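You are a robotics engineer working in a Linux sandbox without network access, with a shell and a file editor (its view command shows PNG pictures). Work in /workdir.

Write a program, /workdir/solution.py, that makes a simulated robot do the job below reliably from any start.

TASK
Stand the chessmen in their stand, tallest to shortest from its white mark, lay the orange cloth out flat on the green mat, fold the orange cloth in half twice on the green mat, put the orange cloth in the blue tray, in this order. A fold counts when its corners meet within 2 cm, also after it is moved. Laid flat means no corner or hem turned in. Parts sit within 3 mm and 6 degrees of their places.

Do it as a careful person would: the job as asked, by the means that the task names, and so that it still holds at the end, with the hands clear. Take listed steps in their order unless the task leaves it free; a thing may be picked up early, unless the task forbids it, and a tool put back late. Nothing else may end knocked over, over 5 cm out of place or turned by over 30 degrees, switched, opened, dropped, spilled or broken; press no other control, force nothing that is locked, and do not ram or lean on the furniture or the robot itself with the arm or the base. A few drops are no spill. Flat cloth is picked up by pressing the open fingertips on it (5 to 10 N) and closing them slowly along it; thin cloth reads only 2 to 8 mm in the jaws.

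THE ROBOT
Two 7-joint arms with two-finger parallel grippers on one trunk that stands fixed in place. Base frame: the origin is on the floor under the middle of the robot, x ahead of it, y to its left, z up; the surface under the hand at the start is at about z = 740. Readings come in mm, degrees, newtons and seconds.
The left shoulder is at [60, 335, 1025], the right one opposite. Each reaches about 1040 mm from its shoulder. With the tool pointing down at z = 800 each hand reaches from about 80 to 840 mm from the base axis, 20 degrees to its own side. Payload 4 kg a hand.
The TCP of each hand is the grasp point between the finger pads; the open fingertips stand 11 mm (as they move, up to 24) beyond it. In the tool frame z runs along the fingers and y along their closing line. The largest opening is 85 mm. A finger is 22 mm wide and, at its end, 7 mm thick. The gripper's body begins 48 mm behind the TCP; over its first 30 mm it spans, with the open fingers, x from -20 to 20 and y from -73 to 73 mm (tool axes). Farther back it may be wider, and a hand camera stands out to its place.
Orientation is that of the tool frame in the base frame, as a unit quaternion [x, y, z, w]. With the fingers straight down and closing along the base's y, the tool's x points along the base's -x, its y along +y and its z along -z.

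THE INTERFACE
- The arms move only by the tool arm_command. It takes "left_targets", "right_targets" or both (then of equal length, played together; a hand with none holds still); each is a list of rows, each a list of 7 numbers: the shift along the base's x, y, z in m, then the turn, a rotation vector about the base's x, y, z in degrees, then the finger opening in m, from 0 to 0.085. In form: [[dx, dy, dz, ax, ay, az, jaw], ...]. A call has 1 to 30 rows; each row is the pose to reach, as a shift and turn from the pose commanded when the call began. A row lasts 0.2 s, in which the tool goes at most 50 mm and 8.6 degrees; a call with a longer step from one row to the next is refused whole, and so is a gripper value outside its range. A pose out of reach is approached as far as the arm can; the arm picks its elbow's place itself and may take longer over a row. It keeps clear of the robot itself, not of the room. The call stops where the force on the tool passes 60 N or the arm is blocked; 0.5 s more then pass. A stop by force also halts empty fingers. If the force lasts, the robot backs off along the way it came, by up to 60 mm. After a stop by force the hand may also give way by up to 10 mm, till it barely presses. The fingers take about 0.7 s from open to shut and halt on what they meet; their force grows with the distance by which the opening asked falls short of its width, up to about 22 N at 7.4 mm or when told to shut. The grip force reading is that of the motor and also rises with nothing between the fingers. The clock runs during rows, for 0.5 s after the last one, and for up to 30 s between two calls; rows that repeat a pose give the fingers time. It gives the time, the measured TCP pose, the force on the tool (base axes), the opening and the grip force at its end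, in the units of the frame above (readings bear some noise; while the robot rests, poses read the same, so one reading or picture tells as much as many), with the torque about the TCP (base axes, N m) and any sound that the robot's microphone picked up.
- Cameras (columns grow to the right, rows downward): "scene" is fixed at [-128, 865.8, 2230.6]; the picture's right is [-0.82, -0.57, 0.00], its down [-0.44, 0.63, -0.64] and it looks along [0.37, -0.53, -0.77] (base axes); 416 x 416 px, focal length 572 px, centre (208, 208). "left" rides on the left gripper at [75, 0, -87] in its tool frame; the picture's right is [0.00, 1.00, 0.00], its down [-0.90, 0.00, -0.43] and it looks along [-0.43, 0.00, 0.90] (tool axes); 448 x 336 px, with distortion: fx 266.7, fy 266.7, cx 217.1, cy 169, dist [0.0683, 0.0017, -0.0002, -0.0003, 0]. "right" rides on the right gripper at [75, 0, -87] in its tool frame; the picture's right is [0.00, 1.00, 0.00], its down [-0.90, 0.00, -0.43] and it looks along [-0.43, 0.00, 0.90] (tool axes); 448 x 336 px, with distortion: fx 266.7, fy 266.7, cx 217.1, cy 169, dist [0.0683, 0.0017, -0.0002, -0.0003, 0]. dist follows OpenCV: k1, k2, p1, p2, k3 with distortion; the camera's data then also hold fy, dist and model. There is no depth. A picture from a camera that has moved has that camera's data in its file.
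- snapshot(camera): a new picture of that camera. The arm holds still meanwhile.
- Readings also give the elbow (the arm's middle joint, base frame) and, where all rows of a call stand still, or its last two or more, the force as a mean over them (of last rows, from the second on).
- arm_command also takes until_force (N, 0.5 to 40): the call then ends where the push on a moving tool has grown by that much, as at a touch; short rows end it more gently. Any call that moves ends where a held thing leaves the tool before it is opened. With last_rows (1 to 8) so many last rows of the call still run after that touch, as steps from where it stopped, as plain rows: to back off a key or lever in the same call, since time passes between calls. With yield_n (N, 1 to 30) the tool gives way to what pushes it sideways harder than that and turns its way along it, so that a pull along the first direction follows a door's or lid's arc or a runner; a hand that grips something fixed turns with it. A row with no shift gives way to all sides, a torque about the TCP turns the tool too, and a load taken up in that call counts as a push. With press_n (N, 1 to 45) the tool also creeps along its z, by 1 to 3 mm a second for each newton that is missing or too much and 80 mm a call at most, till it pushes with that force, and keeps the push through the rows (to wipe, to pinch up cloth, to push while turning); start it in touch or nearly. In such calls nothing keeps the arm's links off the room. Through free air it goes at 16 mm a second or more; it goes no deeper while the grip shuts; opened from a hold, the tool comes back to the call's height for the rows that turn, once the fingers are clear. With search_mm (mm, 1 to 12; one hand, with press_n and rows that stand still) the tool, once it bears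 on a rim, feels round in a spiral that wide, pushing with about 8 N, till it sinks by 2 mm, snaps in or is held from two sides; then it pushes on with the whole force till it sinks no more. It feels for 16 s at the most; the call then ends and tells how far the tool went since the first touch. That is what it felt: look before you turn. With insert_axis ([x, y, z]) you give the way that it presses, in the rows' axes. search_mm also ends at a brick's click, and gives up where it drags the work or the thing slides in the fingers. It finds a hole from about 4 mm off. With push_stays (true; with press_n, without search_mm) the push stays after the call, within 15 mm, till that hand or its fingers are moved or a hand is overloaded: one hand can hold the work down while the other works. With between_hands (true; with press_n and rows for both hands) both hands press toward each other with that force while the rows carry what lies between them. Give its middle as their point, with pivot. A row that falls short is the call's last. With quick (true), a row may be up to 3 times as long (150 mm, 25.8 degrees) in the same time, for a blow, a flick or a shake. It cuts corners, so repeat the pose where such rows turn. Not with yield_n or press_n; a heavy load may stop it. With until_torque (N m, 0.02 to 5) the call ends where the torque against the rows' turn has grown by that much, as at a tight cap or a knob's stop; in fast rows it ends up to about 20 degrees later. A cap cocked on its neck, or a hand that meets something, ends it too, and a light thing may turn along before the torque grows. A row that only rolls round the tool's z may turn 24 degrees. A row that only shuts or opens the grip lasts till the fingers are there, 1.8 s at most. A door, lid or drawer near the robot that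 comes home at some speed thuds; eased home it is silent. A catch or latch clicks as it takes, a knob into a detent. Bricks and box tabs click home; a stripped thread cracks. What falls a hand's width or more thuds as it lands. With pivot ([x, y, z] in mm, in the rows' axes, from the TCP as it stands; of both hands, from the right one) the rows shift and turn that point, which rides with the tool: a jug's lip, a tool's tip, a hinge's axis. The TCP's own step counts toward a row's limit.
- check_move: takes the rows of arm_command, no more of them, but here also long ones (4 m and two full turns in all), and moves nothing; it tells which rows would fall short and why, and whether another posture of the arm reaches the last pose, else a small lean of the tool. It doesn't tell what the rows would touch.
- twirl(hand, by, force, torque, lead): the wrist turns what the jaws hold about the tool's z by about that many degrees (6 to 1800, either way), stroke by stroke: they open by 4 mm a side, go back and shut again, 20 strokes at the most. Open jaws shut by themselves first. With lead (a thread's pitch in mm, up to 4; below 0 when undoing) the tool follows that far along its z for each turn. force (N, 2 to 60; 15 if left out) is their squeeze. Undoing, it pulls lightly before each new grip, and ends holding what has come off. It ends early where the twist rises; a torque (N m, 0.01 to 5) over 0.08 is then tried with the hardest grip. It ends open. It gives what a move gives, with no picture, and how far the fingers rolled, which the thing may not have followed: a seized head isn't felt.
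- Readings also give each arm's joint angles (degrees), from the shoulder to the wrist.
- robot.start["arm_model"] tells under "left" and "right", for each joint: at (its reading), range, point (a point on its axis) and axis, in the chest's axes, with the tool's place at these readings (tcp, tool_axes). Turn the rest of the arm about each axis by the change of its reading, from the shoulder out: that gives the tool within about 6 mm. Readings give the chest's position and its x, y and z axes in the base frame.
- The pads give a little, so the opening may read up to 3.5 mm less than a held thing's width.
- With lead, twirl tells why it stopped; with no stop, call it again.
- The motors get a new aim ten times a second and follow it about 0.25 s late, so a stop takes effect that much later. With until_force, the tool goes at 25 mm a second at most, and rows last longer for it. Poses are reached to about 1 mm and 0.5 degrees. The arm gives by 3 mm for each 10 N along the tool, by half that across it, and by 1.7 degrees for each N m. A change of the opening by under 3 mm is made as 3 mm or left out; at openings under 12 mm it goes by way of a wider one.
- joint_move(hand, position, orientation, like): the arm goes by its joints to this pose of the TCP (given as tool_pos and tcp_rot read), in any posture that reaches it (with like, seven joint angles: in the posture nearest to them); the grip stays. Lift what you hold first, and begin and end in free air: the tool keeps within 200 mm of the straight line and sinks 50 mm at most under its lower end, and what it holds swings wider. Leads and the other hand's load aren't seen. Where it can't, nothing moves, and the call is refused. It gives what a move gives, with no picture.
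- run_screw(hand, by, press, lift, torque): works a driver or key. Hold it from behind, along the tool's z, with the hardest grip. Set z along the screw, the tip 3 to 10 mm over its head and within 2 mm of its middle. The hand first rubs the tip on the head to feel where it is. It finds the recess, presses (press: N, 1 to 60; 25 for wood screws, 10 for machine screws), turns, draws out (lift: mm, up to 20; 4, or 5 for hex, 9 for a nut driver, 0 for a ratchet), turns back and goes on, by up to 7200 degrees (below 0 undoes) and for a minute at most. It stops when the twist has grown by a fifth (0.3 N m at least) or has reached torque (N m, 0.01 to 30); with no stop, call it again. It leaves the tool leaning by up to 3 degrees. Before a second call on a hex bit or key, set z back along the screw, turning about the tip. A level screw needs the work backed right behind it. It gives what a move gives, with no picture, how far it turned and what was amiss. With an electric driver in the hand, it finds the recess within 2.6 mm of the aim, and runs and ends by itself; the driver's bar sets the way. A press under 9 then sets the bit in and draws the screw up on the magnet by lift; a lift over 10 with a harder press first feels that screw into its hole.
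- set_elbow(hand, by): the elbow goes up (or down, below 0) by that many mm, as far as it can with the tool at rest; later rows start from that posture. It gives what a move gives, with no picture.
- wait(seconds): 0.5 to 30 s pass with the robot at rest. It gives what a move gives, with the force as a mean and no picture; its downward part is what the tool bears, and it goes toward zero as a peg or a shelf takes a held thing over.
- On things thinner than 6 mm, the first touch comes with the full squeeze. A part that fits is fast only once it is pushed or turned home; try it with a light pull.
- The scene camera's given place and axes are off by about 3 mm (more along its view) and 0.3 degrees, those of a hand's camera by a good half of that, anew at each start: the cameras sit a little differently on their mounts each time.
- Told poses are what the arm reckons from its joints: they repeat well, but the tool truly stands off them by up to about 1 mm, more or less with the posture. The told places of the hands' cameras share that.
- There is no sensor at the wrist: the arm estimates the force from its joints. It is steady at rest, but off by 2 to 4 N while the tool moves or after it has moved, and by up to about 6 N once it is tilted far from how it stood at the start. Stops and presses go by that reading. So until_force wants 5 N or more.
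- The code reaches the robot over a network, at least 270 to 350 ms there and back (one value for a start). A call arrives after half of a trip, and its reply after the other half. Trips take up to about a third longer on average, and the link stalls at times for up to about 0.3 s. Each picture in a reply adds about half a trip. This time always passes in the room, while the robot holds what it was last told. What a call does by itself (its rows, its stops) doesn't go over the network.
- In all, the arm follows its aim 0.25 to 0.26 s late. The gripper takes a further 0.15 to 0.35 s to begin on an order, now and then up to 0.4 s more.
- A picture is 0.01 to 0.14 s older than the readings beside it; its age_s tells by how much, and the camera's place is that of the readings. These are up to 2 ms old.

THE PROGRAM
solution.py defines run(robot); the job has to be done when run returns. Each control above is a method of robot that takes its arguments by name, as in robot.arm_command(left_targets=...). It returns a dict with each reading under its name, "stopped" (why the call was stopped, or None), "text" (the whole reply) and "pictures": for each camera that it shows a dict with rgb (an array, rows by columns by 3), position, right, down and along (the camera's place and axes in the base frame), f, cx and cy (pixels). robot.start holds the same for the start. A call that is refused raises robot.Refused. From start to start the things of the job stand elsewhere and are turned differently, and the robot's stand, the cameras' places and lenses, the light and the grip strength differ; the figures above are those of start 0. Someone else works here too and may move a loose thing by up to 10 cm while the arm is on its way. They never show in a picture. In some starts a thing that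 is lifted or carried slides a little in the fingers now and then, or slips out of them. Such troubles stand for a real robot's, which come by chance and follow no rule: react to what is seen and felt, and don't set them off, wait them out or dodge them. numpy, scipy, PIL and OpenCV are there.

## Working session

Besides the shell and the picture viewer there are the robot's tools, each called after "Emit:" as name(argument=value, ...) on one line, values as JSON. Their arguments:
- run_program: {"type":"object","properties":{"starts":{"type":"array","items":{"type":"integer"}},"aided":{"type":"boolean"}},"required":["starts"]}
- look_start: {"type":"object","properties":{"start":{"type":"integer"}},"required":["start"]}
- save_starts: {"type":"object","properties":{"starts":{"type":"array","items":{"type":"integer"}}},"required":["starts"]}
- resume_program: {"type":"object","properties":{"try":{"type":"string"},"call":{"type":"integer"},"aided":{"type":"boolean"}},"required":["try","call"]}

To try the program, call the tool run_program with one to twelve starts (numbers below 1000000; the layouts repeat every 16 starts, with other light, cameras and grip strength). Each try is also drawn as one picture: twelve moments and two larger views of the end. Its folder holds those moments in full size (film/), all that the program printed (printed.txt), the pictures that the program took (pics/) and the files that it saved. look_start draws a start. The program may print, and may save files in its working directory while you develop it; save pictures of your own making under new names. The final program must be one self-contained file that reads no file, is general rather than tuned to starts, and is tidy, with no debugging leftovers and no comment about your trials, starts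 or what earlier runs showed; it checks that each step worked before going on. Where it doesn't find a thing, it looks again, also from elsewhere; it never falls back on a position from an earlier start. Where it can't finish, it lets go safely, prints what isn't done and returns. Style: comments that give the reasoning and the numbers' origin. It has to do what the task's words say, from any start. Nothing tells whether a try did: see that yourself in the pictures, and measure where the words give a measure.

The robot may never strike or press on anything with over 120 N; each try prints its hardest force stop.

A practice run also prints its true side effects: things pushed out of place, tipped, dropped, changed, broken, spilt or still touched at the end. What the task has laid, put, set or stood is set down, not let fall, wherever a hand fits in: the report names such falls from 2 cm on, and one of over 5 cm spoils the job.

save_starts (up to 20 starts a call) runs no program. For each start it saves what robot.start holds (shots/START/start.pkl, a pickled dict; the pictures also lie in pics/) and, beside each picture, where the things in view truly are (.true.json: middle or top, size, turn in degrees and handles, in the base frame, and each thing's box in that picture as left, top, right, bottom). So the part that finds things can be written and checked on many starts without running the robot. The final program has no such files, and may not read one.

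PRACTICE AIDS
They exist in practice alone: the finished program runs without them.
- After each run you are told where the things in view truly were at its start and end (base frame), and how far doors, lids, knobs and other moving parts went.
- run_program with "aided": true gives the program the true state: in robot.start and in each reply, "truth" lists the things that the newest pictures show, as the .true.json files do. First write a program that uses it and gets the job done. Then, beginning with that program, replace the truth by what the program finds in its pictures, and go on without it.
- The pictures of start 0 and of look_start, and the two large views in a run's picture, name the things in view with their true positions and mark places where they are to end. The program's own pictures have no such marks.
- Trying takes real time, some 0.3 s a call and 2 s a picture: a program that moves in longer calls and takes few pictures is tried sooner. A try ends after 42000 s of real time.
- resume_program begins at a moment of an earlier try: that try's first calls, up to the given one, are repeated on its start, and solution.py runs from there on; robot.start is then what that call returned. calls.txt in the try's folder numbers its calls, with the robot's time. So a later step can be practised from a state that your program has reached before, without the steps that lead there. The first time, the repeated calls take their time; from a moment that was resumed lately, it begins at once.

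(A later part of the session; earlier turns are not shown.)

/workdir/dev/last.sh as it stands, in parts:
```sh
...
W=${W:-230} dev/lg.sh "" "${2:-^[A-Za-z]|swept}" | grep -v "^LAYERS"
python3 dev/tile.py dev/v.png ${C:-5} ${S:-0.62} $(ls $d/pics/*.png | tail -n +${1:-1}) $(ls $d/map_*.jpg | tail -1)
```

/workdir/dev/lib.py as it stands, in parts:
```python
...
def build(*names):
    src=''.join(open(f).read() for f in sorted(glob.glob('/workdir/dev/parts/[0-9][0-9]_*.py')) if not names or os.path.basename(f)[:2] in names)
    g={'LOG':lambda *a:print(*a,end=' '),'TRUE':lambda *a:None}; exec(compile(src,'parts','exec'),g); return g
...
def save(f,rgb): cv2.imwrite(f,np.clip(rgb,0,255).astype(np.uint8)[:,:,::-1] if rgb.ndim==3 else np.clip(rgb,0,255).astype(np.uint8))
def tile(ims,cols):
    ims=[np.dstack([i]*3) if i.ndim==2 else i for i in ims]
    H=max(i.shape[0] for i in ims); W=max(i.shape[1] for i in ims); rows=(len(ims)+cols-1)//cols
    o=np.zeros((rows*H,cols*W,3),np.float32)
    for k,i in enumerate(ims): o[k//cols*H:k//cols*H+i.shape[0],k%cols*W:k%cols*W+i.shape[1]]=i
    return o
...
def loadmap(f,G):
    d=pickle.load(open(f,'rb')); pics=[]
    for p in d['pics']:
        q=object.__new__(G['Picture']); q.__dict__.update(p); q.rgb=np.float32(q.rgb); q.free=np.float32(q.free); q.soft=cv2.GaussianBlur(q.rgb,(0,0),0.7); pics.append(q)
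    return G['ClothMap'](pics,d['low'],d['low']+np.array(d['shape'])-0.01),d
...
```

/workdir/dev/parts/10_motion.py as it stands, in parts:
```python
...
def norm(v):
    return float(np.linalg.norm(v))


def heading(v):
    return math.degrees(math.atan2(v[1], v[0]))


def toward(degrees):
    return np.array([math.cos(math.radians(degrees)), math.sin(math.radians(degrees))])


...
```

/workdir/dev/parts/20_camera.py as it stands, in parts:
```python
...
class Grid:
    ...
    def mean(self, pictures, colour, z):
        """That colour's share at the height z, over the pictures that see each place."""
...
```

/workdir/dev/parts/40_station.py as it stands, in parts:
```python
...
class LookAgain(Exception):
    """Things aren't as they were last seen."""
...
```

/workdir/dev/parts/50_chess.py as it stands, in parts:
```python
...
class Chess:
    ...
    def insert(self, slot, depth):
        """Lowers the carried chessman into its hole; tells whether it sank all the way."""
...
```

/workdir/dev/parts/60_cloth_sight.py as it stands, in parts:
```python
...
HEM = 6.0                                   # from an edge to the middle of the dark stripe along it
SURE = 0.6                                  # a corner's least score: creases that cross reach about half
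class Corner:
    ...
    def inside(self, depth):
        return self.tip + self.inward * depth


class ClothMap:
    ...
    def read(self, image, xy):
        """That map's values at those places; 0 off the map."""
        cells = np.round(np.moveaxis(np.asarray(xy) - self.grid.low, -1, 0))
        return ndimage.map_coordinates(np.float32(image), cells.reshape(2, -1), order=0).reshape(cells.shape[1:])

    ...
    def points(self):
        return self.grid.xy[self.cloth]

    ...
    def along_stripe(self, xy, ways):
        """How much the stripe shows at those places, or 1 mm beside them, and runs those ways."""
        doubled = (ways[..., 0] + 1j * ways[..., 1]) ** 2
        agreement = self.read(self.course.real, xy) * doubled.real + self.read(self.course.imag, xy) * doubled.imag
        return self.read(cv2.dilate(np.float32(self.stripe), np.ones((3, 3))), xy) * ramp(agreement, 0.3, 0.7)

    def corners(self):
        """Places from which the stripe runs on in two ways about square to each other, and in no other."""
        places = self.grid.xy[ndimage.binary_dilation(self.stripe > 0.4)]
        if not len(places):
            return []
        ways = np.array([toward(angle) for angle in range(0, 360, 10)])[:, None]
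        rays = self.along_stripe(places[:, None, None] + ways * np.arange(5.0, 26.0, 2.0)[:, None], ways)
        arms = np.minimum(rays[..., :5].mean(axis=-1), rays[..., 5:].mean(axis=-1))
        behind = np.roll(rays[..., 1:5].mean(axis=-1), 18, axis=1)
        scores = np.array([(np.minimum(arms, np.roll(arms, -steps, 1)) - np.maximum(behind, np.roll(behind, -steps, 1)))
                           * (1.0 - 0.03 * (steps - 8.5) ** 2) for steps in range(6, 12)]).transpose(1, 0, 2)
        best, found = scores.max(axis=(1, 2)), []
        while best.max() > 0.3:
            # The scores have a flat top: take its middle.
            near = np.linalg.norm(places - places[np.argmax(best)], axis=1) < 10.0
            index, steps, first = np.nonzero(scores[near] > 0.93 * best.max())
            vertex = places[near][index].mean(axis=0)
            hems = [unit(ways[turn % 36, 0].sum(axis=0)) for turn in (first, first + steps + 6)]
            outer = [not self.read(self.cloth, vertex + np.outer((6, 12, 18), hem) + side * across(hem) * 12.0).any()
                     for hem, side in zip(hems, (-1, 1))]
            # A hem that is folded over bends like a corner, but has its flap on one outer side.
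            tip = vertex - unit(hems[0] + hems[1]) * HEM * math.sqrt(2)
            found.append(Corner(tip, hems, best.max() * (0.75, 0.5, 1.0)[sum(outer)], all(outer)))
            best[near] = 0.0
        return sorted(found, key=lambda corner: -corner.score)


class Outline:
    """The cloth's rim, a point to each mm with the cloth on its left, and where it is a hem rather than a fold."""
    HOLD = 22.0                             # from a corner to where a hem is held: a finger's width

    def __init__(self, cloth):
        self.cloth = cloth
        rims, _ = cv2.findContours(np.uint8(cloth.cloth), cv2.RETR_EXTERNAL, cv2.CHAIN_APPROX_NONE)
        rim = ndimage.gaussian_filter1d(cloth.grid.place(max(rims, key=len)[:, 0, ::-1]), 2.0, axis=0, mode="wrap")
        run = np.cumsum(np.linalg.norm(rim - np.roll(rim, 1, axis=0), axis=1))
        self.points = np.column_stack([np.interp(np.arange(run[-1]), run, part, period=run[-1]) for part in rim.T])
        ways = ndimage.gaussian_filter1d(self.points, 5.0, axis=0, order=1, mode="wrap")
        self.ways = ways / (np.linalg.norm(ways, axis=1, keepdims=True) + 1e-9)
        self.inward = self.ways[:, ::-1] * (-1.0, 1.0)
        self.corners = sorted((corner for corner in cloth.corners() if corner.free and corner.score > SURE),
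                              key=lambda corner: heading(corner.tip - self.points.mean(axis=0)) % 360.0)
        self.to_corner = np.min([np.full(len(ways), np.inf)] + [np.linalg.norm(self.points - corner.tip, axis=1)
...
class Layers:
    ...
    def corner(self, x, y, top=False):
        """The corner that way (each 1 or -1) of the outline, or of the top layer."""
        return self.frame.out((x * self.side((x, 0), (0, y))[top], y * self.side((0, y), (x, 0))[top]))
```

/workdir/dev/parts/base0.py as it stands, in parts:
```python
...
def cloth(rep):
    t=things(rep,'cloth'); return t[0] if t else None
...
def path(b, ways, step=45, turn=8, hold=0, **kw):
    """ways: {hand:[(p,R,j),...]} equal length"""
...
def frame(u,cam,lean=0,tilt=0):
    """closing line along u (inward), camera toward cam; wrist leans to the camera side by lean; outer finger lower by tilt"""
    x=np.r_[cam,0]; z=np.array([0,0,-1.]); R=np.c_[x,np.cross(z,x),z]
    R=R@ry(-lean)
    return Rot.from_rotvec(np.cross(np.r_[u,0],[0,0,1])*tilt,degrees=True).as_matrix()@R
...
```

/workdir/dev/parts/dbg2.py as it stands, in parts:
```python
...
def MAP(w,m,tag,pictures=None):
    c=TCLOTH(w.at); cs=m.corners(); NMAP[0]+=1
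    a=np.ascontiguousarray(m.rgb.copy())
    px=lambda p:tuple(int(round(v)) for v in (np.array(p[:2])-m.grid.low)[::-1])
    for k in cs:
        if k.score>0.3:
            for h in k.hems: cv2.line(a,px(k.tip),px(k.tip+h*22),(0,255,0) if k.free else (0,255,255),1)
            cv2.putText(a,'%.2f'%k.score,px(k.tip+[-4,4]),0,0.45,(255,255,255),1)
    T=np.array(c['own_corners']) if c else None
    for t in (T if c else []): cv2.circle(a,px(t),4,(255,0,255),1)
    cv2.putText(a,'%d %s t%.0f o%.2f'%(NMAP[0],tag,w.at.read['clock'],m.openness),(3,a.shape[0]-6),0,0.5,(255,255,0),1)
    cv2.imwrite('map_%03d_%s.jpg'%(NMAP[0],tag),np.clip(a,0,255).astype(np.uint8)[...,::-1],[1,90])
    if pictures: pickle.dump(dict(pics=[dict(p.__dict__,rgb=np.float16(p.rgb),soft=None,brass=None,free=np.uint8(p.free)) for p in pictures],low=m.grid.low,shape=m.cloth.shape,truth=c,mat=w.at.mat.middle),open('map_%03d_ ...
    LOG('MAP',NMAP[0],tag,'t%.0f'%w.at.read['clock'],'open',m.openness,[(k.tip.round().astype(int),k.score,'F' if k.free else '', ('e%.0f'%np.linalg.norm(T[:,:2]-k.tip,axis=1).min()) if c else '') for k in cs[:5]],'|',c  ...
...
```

```bash
cd /workdir && cp dev/parts/85_fold.py dev/old_85_fold_b.py && cp dev/parts/60_cloth_sight.py dev/old_60_b.py && python3 - <<'EOF'
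f='dev/parts/60_cloth_sight.py'; s=open(f).read()
s=s.replace('''        return sorted(found, key=lambda corner: -corner.score)

''','''        return sorted(found, key=lambda corner: -corner.score)

    def layers_at(self, corner):
        """Of the corners that lie on each other about there: the top one's tip, and the outermost one's.
        The stripes of lower layers can only show outside the top one's, so its stripes meet farthest in."""
        places = self.grid.xy[ndimage.binary_dilation(self.stripe > 0.4)]
        places = places[np.linalg.norm(places - corner.inside(15.0), axis=1) < 60.0]
        ways = np.array([[[toward(heading(hem) + turn)] for turn in range(-30, 31, 6)] for hem in corner.hems])
        rays = self.along_stripe(places[:, None, None, None] + ways * np.arange(5.0, 30.0, 2.0)[:, None], ways)
        met = places[np.minimum(rays[..., :6].mean(axis=-1), rays[..., 6:].mean(axis=-1)).max(axis=-1).min(axis=-1) > SURE]
        if not len(met):
            raise LookAgain("the top layer's corner doesn't show")
        vertex = met[np.linalg.norm(met - met[np.argmax(met @ corner.inward)], axis=1) < 7.0].mean(axis=0)
        depths = self.points @ corner.inward
        return (vertex - corner.inward * HEM * math.sqrt(2),
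                self.points[depths < depths.min() + 1.5].mean(axis=0) - corner.inward * 2.0)

''')
open(f,'w').write(s)
EOF
sed -n 30,60p dev/lib.py
cat > dev/o3.py <<'EOF'
import sys,glob,time; sys.path.insert(0,'dev'); from lib import *
from scipy import ndimage
G=build(); ims=[]
for f in sorted(sum([glob.glob(f'runs/{a}/map_*_scan.pkl') for a in sys.argv[1:]],[])):
    m,d=loadmap(f,G)
    if m.openness>0.7: continue
    T=np.array(d['truth']['own_corners']); L=G['Layers'](m,0.0); u=G['toward'](L.frame.turn); v=G['across'](u)
    im=np.ascontiguousarray(m.rgb.copy()); px=lambda p:tuple(int(round(x)) for x in (np.array(p[:2])-m.grid.low)[::-1])
    out=[]
    for sy in ((1,-1) if m.openness>0.42 else (1,)):
        c=G['Corner'](L.frame.out((-L.half[0],sy*L.half[1])),[u,-sy*v],1,True)
        try:
            top,outer=m.layers_at(c); out+= ['top',top,'out',outer]
            cv2.circle(im,px(top),3,(255,255,255),1); cv2.circle(im,px(outer),2,(0,255,255),1)
        except Exception as e: out+=[str(e)]
    depth=ndimage.distance_transform_edt(m.cloth)
    print(f[5:8],f[-12:-9],L.half*2,'fill %.2f'%(m.cloth.sum()/(4*L.half.prod())),'inner',int(((m.stripe>0.5)&(depth>25)).sum()),*out,'|',*T.round().astype(int))
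    cv2.putText(im,f[5:8]+' '+f[-12:-9],(3,14),0,0.5,(255,255,0),1); ims.append(im[:280,:380])
save('dev/v.png',tile(ims,5))
EOF
python3 dev/o3.py '039*' '04*' '05*'
```

```text
        col=(0,255,0) if c.free else (0,255,255)
        for h in c.hems: cv2.line(a,px(c.tip),px(c.tip+h*22),col,1)
        cv2.putText(a,'%.2f'%c.score,px(c.tip+[-4,4]),0,0.45,(255,255,255),1)
    for t in (truth if truth is not None else []):
        for im in(a,b): cv2.circle(im,px(t),4,(255,0,255),1)
    return a,b
def loadmap(f,G):
    d=pickle.load(open(f,'rb')); pics=[]
    for p in d['pics']:
        q=object.__new__(G['Picture']); q.__dict__.update(p); q.rgb=np.float32(q.rgb); q.free=np.float32(q.free); q.soft=cv2.GaussianBlur(q.rgb,(0,0),0.7); pics.append(q)
    return G['ClothMap'](pics,d['low'],d['low']+np.array(d['shape'])-0.01),d
def draw_outline(m,o,truth=None):
    a=np.ascontiguousarray(m.rgb.copy()*1.25)
    px=lambda p:tuple(int(round(v)) for v in (np.array(p[:2])-m.grid.low)[::-1])
    for p,n,h in zip(o.points,o.inward,o.hem):
        if not h: cv2.circle(a,px(p-n*3),1,(255,0,0),-1)
    for c in o.corners:
        for h in c.hems: cv2.line(a,px(c.tip-c.inward*4),px(c.tip-c.inward*4+h*22),(0,255,0) if c.free else (0,255,255),1)
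    for t in (truth if truth is not None else []): cv2.circle(a,px(t),4,(255,0,255),1)
    return a
039 004 [150.9 307.1] fill 0.96 inner 0 top [377.4 154.1] out [376.1 152.8] top [ 382.6 -138.8] out [ 385.6 -142.4] | [375 157 747] [385 163 745] [ 384 -131  745] [ 383 -137  758]
039 005 [170.6 164.3] fill 0.82 inner 1152 top [361.4 147.6] out [361.5 147.7] | [362 149 747] [387 163 745] [472   7 746] [393 100 759]
039 006 [158.3 177.3] fill 0.86 inner 619 top [ 377.8 -316.8] out [ 379.  -264.6] | [ 378 -262  747] [ 395 -256  745] [ 440 -432  745] [ 377 -325  757]
040 001 [151.2 307.1] fill 0.96 inner 0 top [377.3 154.1] out [376.6 152.3] top [ 382.7 -139.7] out [ 385.7 -142.4] | [375 157 747] [385 163 745] [ 384 -131  745] [ 383 -137  758]
040 002 [168.3 177.4] fill 0.84 inner 635 top [370.6 157.4] out [359.2 152.5] | [358 154 745] [386 164 745] [491  -8 745] [373 159 750]
041 001 [150.9 307.1] fill 0.96 inner 0 top [377.4 154.6] out [376.4 152.2] top [ 383.4 -139.7] out [ 386.  -142.7] | [375 157 747] [385 163 745] [ 384 -131  745] [ 383 -137  758]
041 002 [164. 150.] fill 0.83 inner 681 top [373.1 117.6] out [359.6 173.5] | [360 176 745] [383 167 745] [464  30 764] [372 164 764]
042 001 [150.9 307.1] fill 0.96 inner 0 top [377.4 154.6] out [376.4 152.2] top [ 383.4 -139.7] out [ 386.  -142.7] | [375 157 747] [385 163 745] [ 384 -131  745] [ 383 -137  758]
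043 001 [149.3 304.9] fill 0.96 inner 0 top [379.2 153.3] out [377.9 151.7] top [ 389.3 -141.8] out [ 392.5 -145.4] | [376 156 747] [385 163 745] [ 386 -132  745] [ 389 -139  758]
049 002 [147.5 304. ] fill 0.96 inner 0 top [373.7 159.3] out [363.6 160.3] top [ 370.6 -130.3] out [ 364.4 -129. ] | [372 164 749] [362 165 745] [ 363 -129  745] [ 370 -127  754]
050 001 [147.4 305. ] fill 0.96 inner 0 top [374.8 160.3] out [363.4 160. ] top [ 370.7 -130.4] out [ 364.9 -128.5] | [372 164 749] [362 165 745] [ 363 -129  745] [ 370 -127  754]
050 002 [152. 151.] fill 0.99 inner 0 top [358.  148.9] out [361.4 163.2] | [370 168 747] [362 165 745] [360 151 749] [362 160 751]
051 001 [153. 151.] fill 0.98 inner 0 top [358. 149.] out [361.2 163.8] | [370 168 747] [362 165 745] [360 151 749] [362 160 751]
051 002 [153.4 151.3] fill 0.98 inner 0 top [362.1 158.6] out [361.2 163.9] | [370 168 747] [362 165 745] [364 161 751] [363 161 749]
051 003 [155. 162.] fill 0.93 inner 342 top [ 357.  -282.5] out [ 367.1 -252.1] | [ 374 -248  747] [ 366 -250  745] [ 358 -280  750] [ 373 -254  754]
052 001 [153.7 151.3] fill 0.98 inner 0 top [362.4 159.1] out [361.7 163.4] | [370 168 747] [362 165 745] [364 161 751] [363 161 749]
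052 002 [156.4 164.5] fill 0.94 inner 348 top [ 373.4 -278.2] out [ 382.6 -243.6] | [ 392 -253  753] [ 383 -247  760] [ 374 -276  749] [ 393 -259  754]
053 001 [153.6 151.2] fill 0.98 inner 0 top [362.4 159.2] out [361.2 163.8] | [370 168 747] [362 165 745] [364 161 751] [363 161 749]
053 002 [152.  140.6] fill 0.85 inner 0 top [ 361.9 -277. ] out [ 362.1 -275.5] | [ 370 -285  745] [ 367 -290  745] [ 363 -279  765] [ 362 -276  764]
054 001 [153.8 151.2] fill 0.98 inner 0 top [362.4 159.3] out [361.7 163.4] | [370 168 747] [362 165 745] [364 161 751] [363 161 749]
054 002 [156.4 166.9] fill 0.93 inner 397 top [ 362.6 -287.9] out [ 373.3 -253.4] | [ 382 -250  747] [ 373 -252  745] [ 363 -285  750] [ 383 -255  756]
```

View /workdir/dev/v.png

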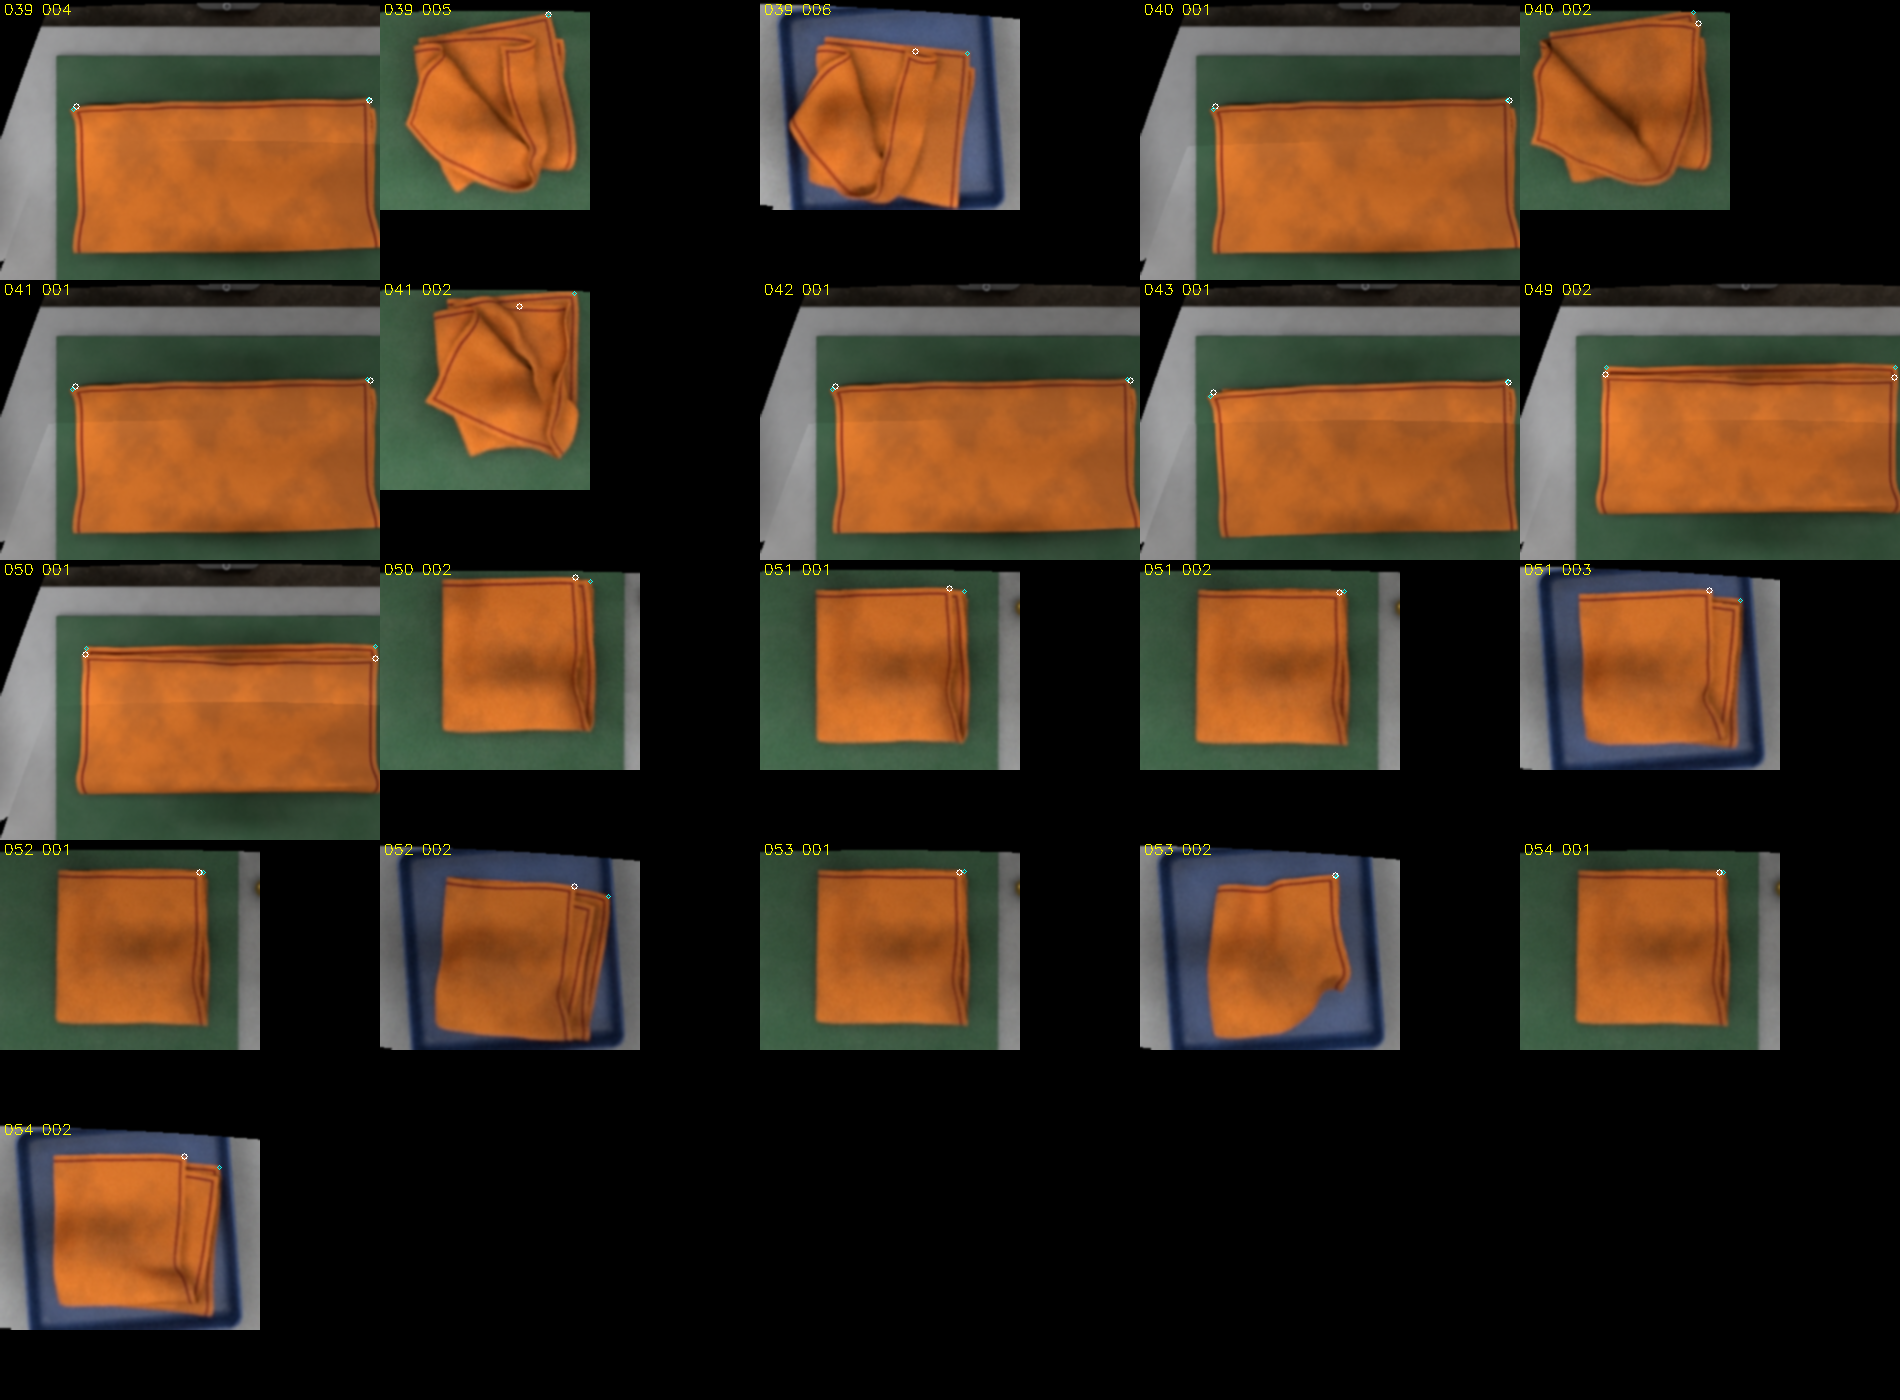

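```bash
cd /workdir && cat dev/parts/50_chess.py
```

```text
# ---- Step 1: the chessmen

class Chess:
    """Stands the chessmen in their stand with the left hand, on whose side they are."""
    HAND = "left"
    JAW = 32.0                              # 6 mm of play on each side of a chessman
    CLEAR = TABLE + 108.0                   # over a king in the stand, by 16 mm
    # A hole leaves 1 mm of play. After a miss the aim is tried again a little off, mostly along the camera's view.
    PECKS = ((0, 0), (0, 0), (1.3, 0), (-1.3, 0), (0, 1.3), (0, -1.3))

    def __init__(self, station):
        self.at = station
        self.stand, self.row = None, [None] * len(ROW)

    # -- Where things are

    def hole(self, slot):
        """Where the sole of that place's chessman belongs."""
        return self.stand.out((HOLES[slot], 0.0, STAND_TOP - HOLE_DEPTH))

    def seated(self, slot):
        man = self.row[slot]
        return man is not None and man.tilt < 6.0 and norm(man.sole - self.hole(slot)) < 6.0

    def others(self, slot):
        return [man for other, man in enumerate(self.row) if man is not None and other != slot]

    def obstacles(self, slot=None):
        top = np.moveaxis(np.mgrid[-130:131:10, -26:27:13, STAND_TOP:STAND_TOP + 1], 0, -1).reshape(-1, 3)
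        return np.concatenate([leaflet_points(self.at.leaflet), self.stand.out(top),
                               *[man.rings.reshape(-1, 3) for man in self.others(slot)]])

    def ground(self, xy):
        on_stand = (np.abs(self.stand.within(xy)) < np.array(STAND_SIZE) / 2).all(axis=-1)
        return np.where(on_stand, STAND_TOP, self.at.ground(xy))

    def find_stand(self, turn):
        pictures = self.at.survey(self.HAND, turn)
        stand = find_stand(pictures, self.stand)
        if stand is None:
            raise LookAgain("the stand isn't in view")
        self.stand = stand
        return pictures

    def take_stock(self, turn):
        """Finds the stand and the chessmen in wide views, and tells the chessmen apart in close ones."""
        self.at.shift({self.HAND: [(0, 0, 0, OPEN)]})
        wide = self.find_stand(turn)
        if turn > 0 and None in self.row:       # one may have rolled across the mat
            wide += self.at.survey(self.HAND, turn, ((380, 60, 0), (560, 20, 0), (480, -140, 30)))
        self.row = [None] * len(ROW)
        holes = [self.hole(slot) for slot in range(len(ROW))]
        fits = [fit_man(pawn, best_views(pawn, wide, ())) for pawn in (Man("pawn", hole) for hole in holes)]
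        filled = [hole for hole, (pawn, _, share) in zip(holes, fits) if share > 0.3 and norm(pawn.sole - hole) < 10.0]
        loose = [np.append(xy, self.ground(xy)) for xy in find_standing(wide)
                 if self.may_be_man(xy) and min(norm(xy - hole[:2]) for hole in holes) > 14.0][:9]
        soles = filled + loose
        close = [self.look_at_slant(sole, soles) for sole in sorted(loose, key=lambda sole: sole[1])]
        close += [self.look_at_row(along) for along in (-170.0, -85.0, 0.0, 85.0, 170.0) if filled]
        self.row = name_standing(soles, close, holes)
        standing = self.others(None)
        for guess in find_lying(wide, standing, self.ground) if None in self.row else ():
            missing = [kind for kind, man in zip(ROW, self.row) if man is None]
            if missing and self.may_be_man(guess.middle[:2]):
                man, _, share = fit_lying(set(missing), guess, [Evidence(self.look_down(guess), guess, standing)])
                LOG("   lying", guess.middle, man.kind, man.middle, man.axis, share)
                if share > 0.6:
                    self.row[[kind == man.kind and known is None for kind, known in zip(ROW, self.row)].index(True)] = man
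        TRUE(self.at, "row", "brass", [m and (m.kind, m.middle, m.tilt) for m in self.row])

    def may_be_man(self, xy):
        """Leaves out the leaflet's prints, and the things on the next table, beyond the leaflet's far end."""
        beyond = self.at.leaflet is not None and self.at.leaflet.within(xy)[1] > LEAFLET_WIDTH / 2 + 100.0
        return not beyond and not self.at.on_leaflet(xy) and xy[1] > self.at.mat.middle[1] - MAT_SIZE / 2

    # -- Moving and looking

    def go(self, *way, **options):
        stopped = self.at.move(self.HAND, *way, **options)
        if stopped:
            raise LookAgain(stopped)

    def touch_down(self, pose):
        """Slowly down to that pose or to a light touch before it; gives the pose reached."""
        stopped = self.at.move(self.HAND, pose, step=2.0, until_force=6.0)
        if stopped and "left the tool" in stopped:
            raise LookAgain(stopped)
        return self.at.pose(self.HAND)

    def grip(self):
        self.at.shift({self.HAND: [(0, 0, 0, 0.0)] * 3})
        TRUE(self.at, "closed", "none")
        if not 12.0 < self.at.width(self.HAND) < 24.0:
            raise LookAgain("no chessman is in the fingers")
        return self.at.pose(self.HAND)

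    def let_go(self):
        """Opens, and draws back along the fingers."""
        self.at.shift({self.HAND: [(0, 0, 0, self.JAW)] * 2})
        now = self.at.pose(self.HAND)
        self.at.move(self.HAND, now.but(by=now.axes[:, 2] / now.axes[2, 2] * max(self.CLEAR - now.tips[2], 0.0)))

    def roomiest(self, poses, slot, cost):
        """The pose that keeps the hand clearest of all else; with 10 mm to spare, the one of least cost."""
        obstacles = self.obstacles(slot)
        return max(poses, key=lambda pose: min(clearance(pose, obstacles), 10.0) - max(strain(self.HAND, pose), 0.0) - cost(pose))

    def yaws(self, xy):
        return np.arange(*yaw_range(self.HAND, xy), 5.0)

    def look_at_slant(self, sole, soles):
        """Heights show best at a slant, from a side on which no other chessman is in line."""
        def in_line(pose):
            offsets = [Frame(sole[:2], pose.yaw).within(other) for other in soles if other is not sole]
            return sum(max(0.0, 30.0 - abs(side)) for ahead, side in offsets if abs(ahead) < 90) / 10 + abs(pose.yaw - 70) / 200

        self.go(self.roomiest([Pose((0, 0, 0), yaw).with_tips(sole[:2] - toward(yaw) * 60.0, self.CLEAR)
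                               for yaw in self.yaws(sole)[::2] if 0 < yaw < 135], None, in_line), rest=1)
        return self.at.look(self.HAND)

    def look_at_row(self, along):
        """A view from beside the stand. Views from beyond its ends show a lean that those from its middle don't."""
        camera = min((self.stand.out((along, side)) for side in (-110.0, 110.0)), key=lambda xy: xy[0])
        yaw = np.clip(heading(self.stand.out((0.5 * along, 0.0)) - camera), *yaw_range(self.HAND, camera))
        self.go(Pose((0, 0, 0), yaw).with_tips(camera + toward(yaw) * CAMERA_AT[0], self.CLEAR), rest=1)
        return self.at.look(self.HAND)

    def look_down(self, man):
        """A view of a lying chessman from the side and above, with the fingers well apart."""
        xy = man.middle[:2]
        self.go(self.roomiest([Pose((0, 0, 0), yaw).with_tips(xy + toward(yaw) * 35.0, self.CLEAR) for yaw in self.yaws(xy)[::2]],
                              None, lambda pose: abs(toward(pose.yaw) @ man.axis[:2]) + abs(pose.yaw - 60) / 200), rest=1)
        return self.at.look(self.HAND)

    # -- Standing chessmen

    def pick(self, slot):
        """Takes a standing chessman by its collar and lifts it; gives how far its sole is below the TCP."""
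        man = self.row[slot]

        def grasp(man, yaw):
            xy = man.at(0.6 * GRIP_AT[man.kind])[:2]
            return Pose((*xy, man.sole[2] + GRIP_AT[man.kind] + tip_length(18.0)), yaw, jaw=self.JAW)

        # One that leans has to lean along the gap between the fingers.
        pose = self.roomiest([grasp(man, yaw) for yaw in self.yaws(man.sole)], slot,
                             lambda pose: abs(pose.yaw - 80) / 100 + 80 * abs(across(toward(pose.yaw)) @ man.axis[:2]))
        self.go(pose.with_tips(pose.p[:2], self.CLEAR), rest=1)
        # Someone may have moved it meanwhile.
        man, _, share = fit_man(man, [Evidence(self.at.look(self.HAND), man, self.others(slot))])
        TRUE(self.at, "hover", man.kind, man.middle, share, pose.yaw, clearance(pose, self.obstacles(slot)))
        if share < 0.6 or norm(man.sole - self.row[slot].sole) > 9.0:
            raise LookAgain(f"the {man.kind} isn't where it was")
        pose = grasp(man, pose.yaw)
        self.go(pose.with_tips(pose.p[:2], self.CLEAR), pose, step=25.0, rest=1)
        held = self.grip()
        depth = held.p[2] - man.sole[2]
        self.go(held.but(p=(*held.p[:2], self.CLEAR + depth)))
        return depth

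    def over_hole(self, slot, depth, rise):
        """The pose that holds the sole so high over the hole's rim, turned to fit between the neighbours."""
        along = 90.0 + wrap(self.stand.turn - 90.0, 180.0)
        poses = [Pose(self.hole(slot) + UP * depth, yaw, jaw=self.JAW) for yaw in self.yaws(self.hole(slot))]
        pose = self.roomiest(poses, slot, lambda pose: abs(pose.yaw - along) / 100)
        return pose.but(by=UP * (HOLE_DEPTH + rise), jaw=0.0)

    def follow_stand(self, slot, depth):
        """Brings the carried chessman over its hole, after the stand if someone has moved that."""
        for turn in range(1, 4):
            self.go(self.over_hole(slot, depth, self.CLEAR - STAND_TOP), rest=1)
            stand, match = fit_stand(self.stand, [self.at.look(self.HAND)])
            TRUE(self.at, "above", ROW[slot], stand.middle, stand.turn, match)
            if match > 0.2:
                self.stand = stand
                return
            seated = [other for other in range(len(ROW)) if other != slot and self.seated(other)]
            self.find_stand(turn)
            for other in seated:
                self.row[other] = Man(ROW[other], self.hole(other))

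    def insert(self, slot, depth):
        """Lowers the carried chessman into its hole; tells whether it sank all the way."""
        over, rim = self.over_hole(slot, depth, 25.0), STAND_TOP + depth
        self.go(over.but(p=(*over.p[:2], self.CLEAR + depth)))
        for peck in self.PECKS:
            self.go(over, step=25.0, rest=2)
            picture, now = self.at.look(self.HAND), self.at.pose(self.HAND)
            offset = offset_to_hole(picture, now.p + now.axes[:, 2] * depth, self.hole(slot))
            TRUE(self.at, "over", ROW[slot], offset, now.yaw)
            if offset is None:
                return False
            aim = Frame(now.p[:2] + offset, now.yaw).out(peck)
            self.go(over.but(p=(*aim, rim + 6.0)), step=10.0, rest=2)
            sunk = rim - self.touch_down(over.but(p=(*aim, rim - HOLE_DEPTH - 3.0))).p[2]
            TRUE(self.at, "down", ROW[slot], sunk, peck)
            if sunk > HOLE_DEPTH - 1.1:
                return True
            self.go(over.but(p=(*aim, rim + 14.0)))
            if abs(sunk) > 2.5:             # neither on the rim nor home: it has slid or turned in the fingers
                return False
        return False

    def free_places(self, slot):
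        """Places on the mat with nothing near them, the nearest to the hand first."""
        places = self.at.mat.out(np.moveaxis(np.mgrid[-120:121:40, -120:121:40], 0, -1).reshape(-1, 2))
        things, hand = self.obstacles(slot)[:, :2], self.at.pose(self.HAND).p[:2]
        return sorted(places, key=lambda xy: norm(xy - hand) + 20 * max(0.0, 90.0 - np.linalg.norm(things - xy, axis=1).min()))

    def set_aside(self, slot, depth):
        """Stands the carried chessman on the mat."""
        xy, now = self.free_places(slot)[0], self.at.pose(self.HAND)
        above = Pose((*xy, self.CLEAR + depth), np.clip(now.yaw, *yaw_range(self.HAND, xy)), jaw=0.0)
        self.go(now.but(p=(*now.p[:2], above.p[2])), above, above.but(p=(*xy, MAT_TOP + depth + 14.0)))
        self.touch_down(above.but(p=(*xy, MAT_TOP + depth - 5.0)))
        self.let_go()
        self.row[slot] = Man(ROW[slot], (*xy, MAT_TOP))

    def seat(self, slot):
        for other, man in enumerate(self.row):
            in_the_way = other != slot and man is not None and norm(man.middle[:2] - self.hole(slot)[:2]) < 24.0
            if in_the_way or other == slot and 6.0 < man.tilt and not man.lies:     # on the mat it rights itself
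                self.stand_up(other)
                self.set_aside(other, self.pick(other))
        for _ in range(3):
            self.stand_up(slot)
            depth = self.pick(slot)
            try:
                self.follow_stand(slot, depth)
                if self.insert(slot, depth):
                    self.let_go()
                    self.row[slot] = Man(ROW[slot], self.hole(slot))
                    return
            finally:
                if self.at.jaw[self.HAND] == 0.0 and self.at.width(self.HAND) > 8.0:
                    self.set_aside(slot, depth)
        raise LookAgain(f"the {ROW[slot]} doesn't go into its hole")

    # -- Chessmen that have fallen over

    def raising(self, man, slot):
        """The poses to take a lying chessman at 45 degrees and to stand it down at 45 degrees the other way;
        None where there is no room for them. The camera is on the foot's side, where it stays off the table."""
        way, collar = unit(man.axis[:2]), man.at(COLLAR[man.kind])
        low, high = yaw_range(self.HAND, collar)
        yaw, ground = low + (heading(way) - low) % 360.0, float(self.at.ground(collar))
        # The pads' lowest corner, 8 mm from the fingertips' middle at this lean, goes right under the collar.
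        take = Pose((0, 0, 0), yaw, way * 45.0, 18.0).with_tips(collar[:2] - way * 8.0, ground + 1.5).but(jaw=self.JAW)
        put = take.but(lean=-take.lean, p=(0, 0, 0))
        put = put.but(p=np.append(collar[:2], ground) - put.axes @ take.axes.T @ (man.sole - take.p))
        level = abs(man.middle[2] - ground - LYING_AXIS) < 5.0 and abs(self.at.past_mat(collar)) > 20.0
        if not (level and low + 45.0 < yaw < high - 45.0):
            return None
        poses, obstacles = (take, take.but(lean=(0, 0)), put), self.obstacles(slot)
        if all(strain(self.HAND, pose.but(by=UP * rise)) < 0 and clearance(pose, obstacles) > 8.0
               for pose in poses for rise in (0.0, 100.0)):
            return take, put
        return None

    def carry_lying(self, slot):
        """Lays a lying chessman on the mat, turned so that there is room to raise it."""
        man = self.row[slot]
        grasps = [Pose((0, 0, 0), yaw + askew, jaw=self.JAW).with_tips(man.at(along)[:2], man.middle[2] - LYING_AXIS + 3.0)
                  for yaw in yaws_closing_along(self.HAND, man.middle, across(man.axis))
                  for askew in (0.0, -15.0, 15.0) for along in (COLLAR[man.kind], 8.0)]
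        grasp = self.roomiest(grasps, slot, lambda pose: grasps.index(pose) % 6 / 10)
        TRUE(self.at, "carry", man.kind, grasp.p, grasp.yaw, clearance(grasp, self.obstacles(slot)))
        self.go(grasp.with_tips(grasp.p[:2], self.CLEAR), grasp.but(by=UP * 22.0))
        self.go(self.touch_down(grasp).but(by=UP))
        held = self.grip()
        # The jaws have squared it, so it now lies along the tool.
        foot_first = toward(held.yaw) @ man.axis[:2] > 0
        for xy in self.free_places(slot):
            for yaw in sorted(self.yaws(xy)[::3], key=lambda yaw: abs(yaw - held.yaw)):
                way = toward(yaw) * (1 if foot_first else -1)
                laid = Man(man.kind, (*(xy - way * norm((grasp.p - man.sole)[:2])), MAT_TOP + LYING_AXIS), (*way, 0.0))
                if all(self.raising(Man(man.kind, laid.sole, (*toward(heading(way) + roll), 0.0)), slot) for roll in (-15, 15)):
                    down = held.but(yaw=yaw, jaw=18.0).with_tips(xy, MAT_TOP).but(jaw=0.0)
                    self.go(held.with_tips(held.p[:2], self.CLEAR + 10.0), down.with_tips(xy, self.CLEAR + 10.0), down.but(by=UP * 14.0))
                    self.touch_down(down)
                    self.let_go()
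                    self.row[slot] = laid
                    return
        raise LookAgain(f"there is no room to raise the {man.kind}")

    def stand_up(self, slot):
        for _ in range(3):
            man = self.row[slot]
            if not man.lies:
                return
            man, _, share = fit_lying([man.kind], man, [Evidence(self.look_down(man), man, self.others(slot))])
            TRUE(self.at, "lies", man.kind, man.middle, man.axis, share)
            if share < 0.6:
                raise LookAgain(f"the {man.kind} isn't where it lay")
            self.row[slot], poses = man, self.raising(man, slot)
            if poses is None:
                self.carry_lying(slot)
                continue
            take, put = poses
            self.go(take.but(by=UP * 105.0), take.but(by=UP * 22.0))
            self.go(self.touch_down(take).but(by=UP * 0.5))
            self.grip()
            take, put = take.but(jaw=0.0), put.but(jaw=0.0)
            self.go(take.but(by=UP * 70.0), put.but(by=UP * 40.0), put.but(by=UP * 12.0), step=25.0)
            TRUE(self.at, "raised", man.kind)
            self.touch_down(put.but(by=-UP * 6.0))
            TRUE(self.at, "put", man.kind, self.at.pose(self.HAND).p[2] - put.p[2])
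            self.let_go()
            xy = man.at(COLLAR[man.kind])[:2]
            self.row[slot] = Man(man.kind, (*xy, self.at.ground(xy)))
        if self.row[slot].lies:
            raise LookAgain(f"the {ROW[slot]} still lies")

    def run(self):
        """Each turn begins with a fresh look, so the last one checks the finished row."""
        for turn in range(16):
            try:
                self.take_stock(turn)
                left = [slot for slot in range(len(ROW)) if not self.seated(slot)]
                if not left:
                    return
                # Fallen ones come last, when the others are out of the way.
                for slot in sorted((slot for slot in left if self.row[slot]), key=lambda slot: self.row[slot].lies):
                    self.seat(slot)
            except LookAgain as why:
                TRUE(self.at, "LOOK AGAIN %s" % why, "brass")
                self.let_go()
        raise GiveUp("the chessmen aren't all in their stand")
```

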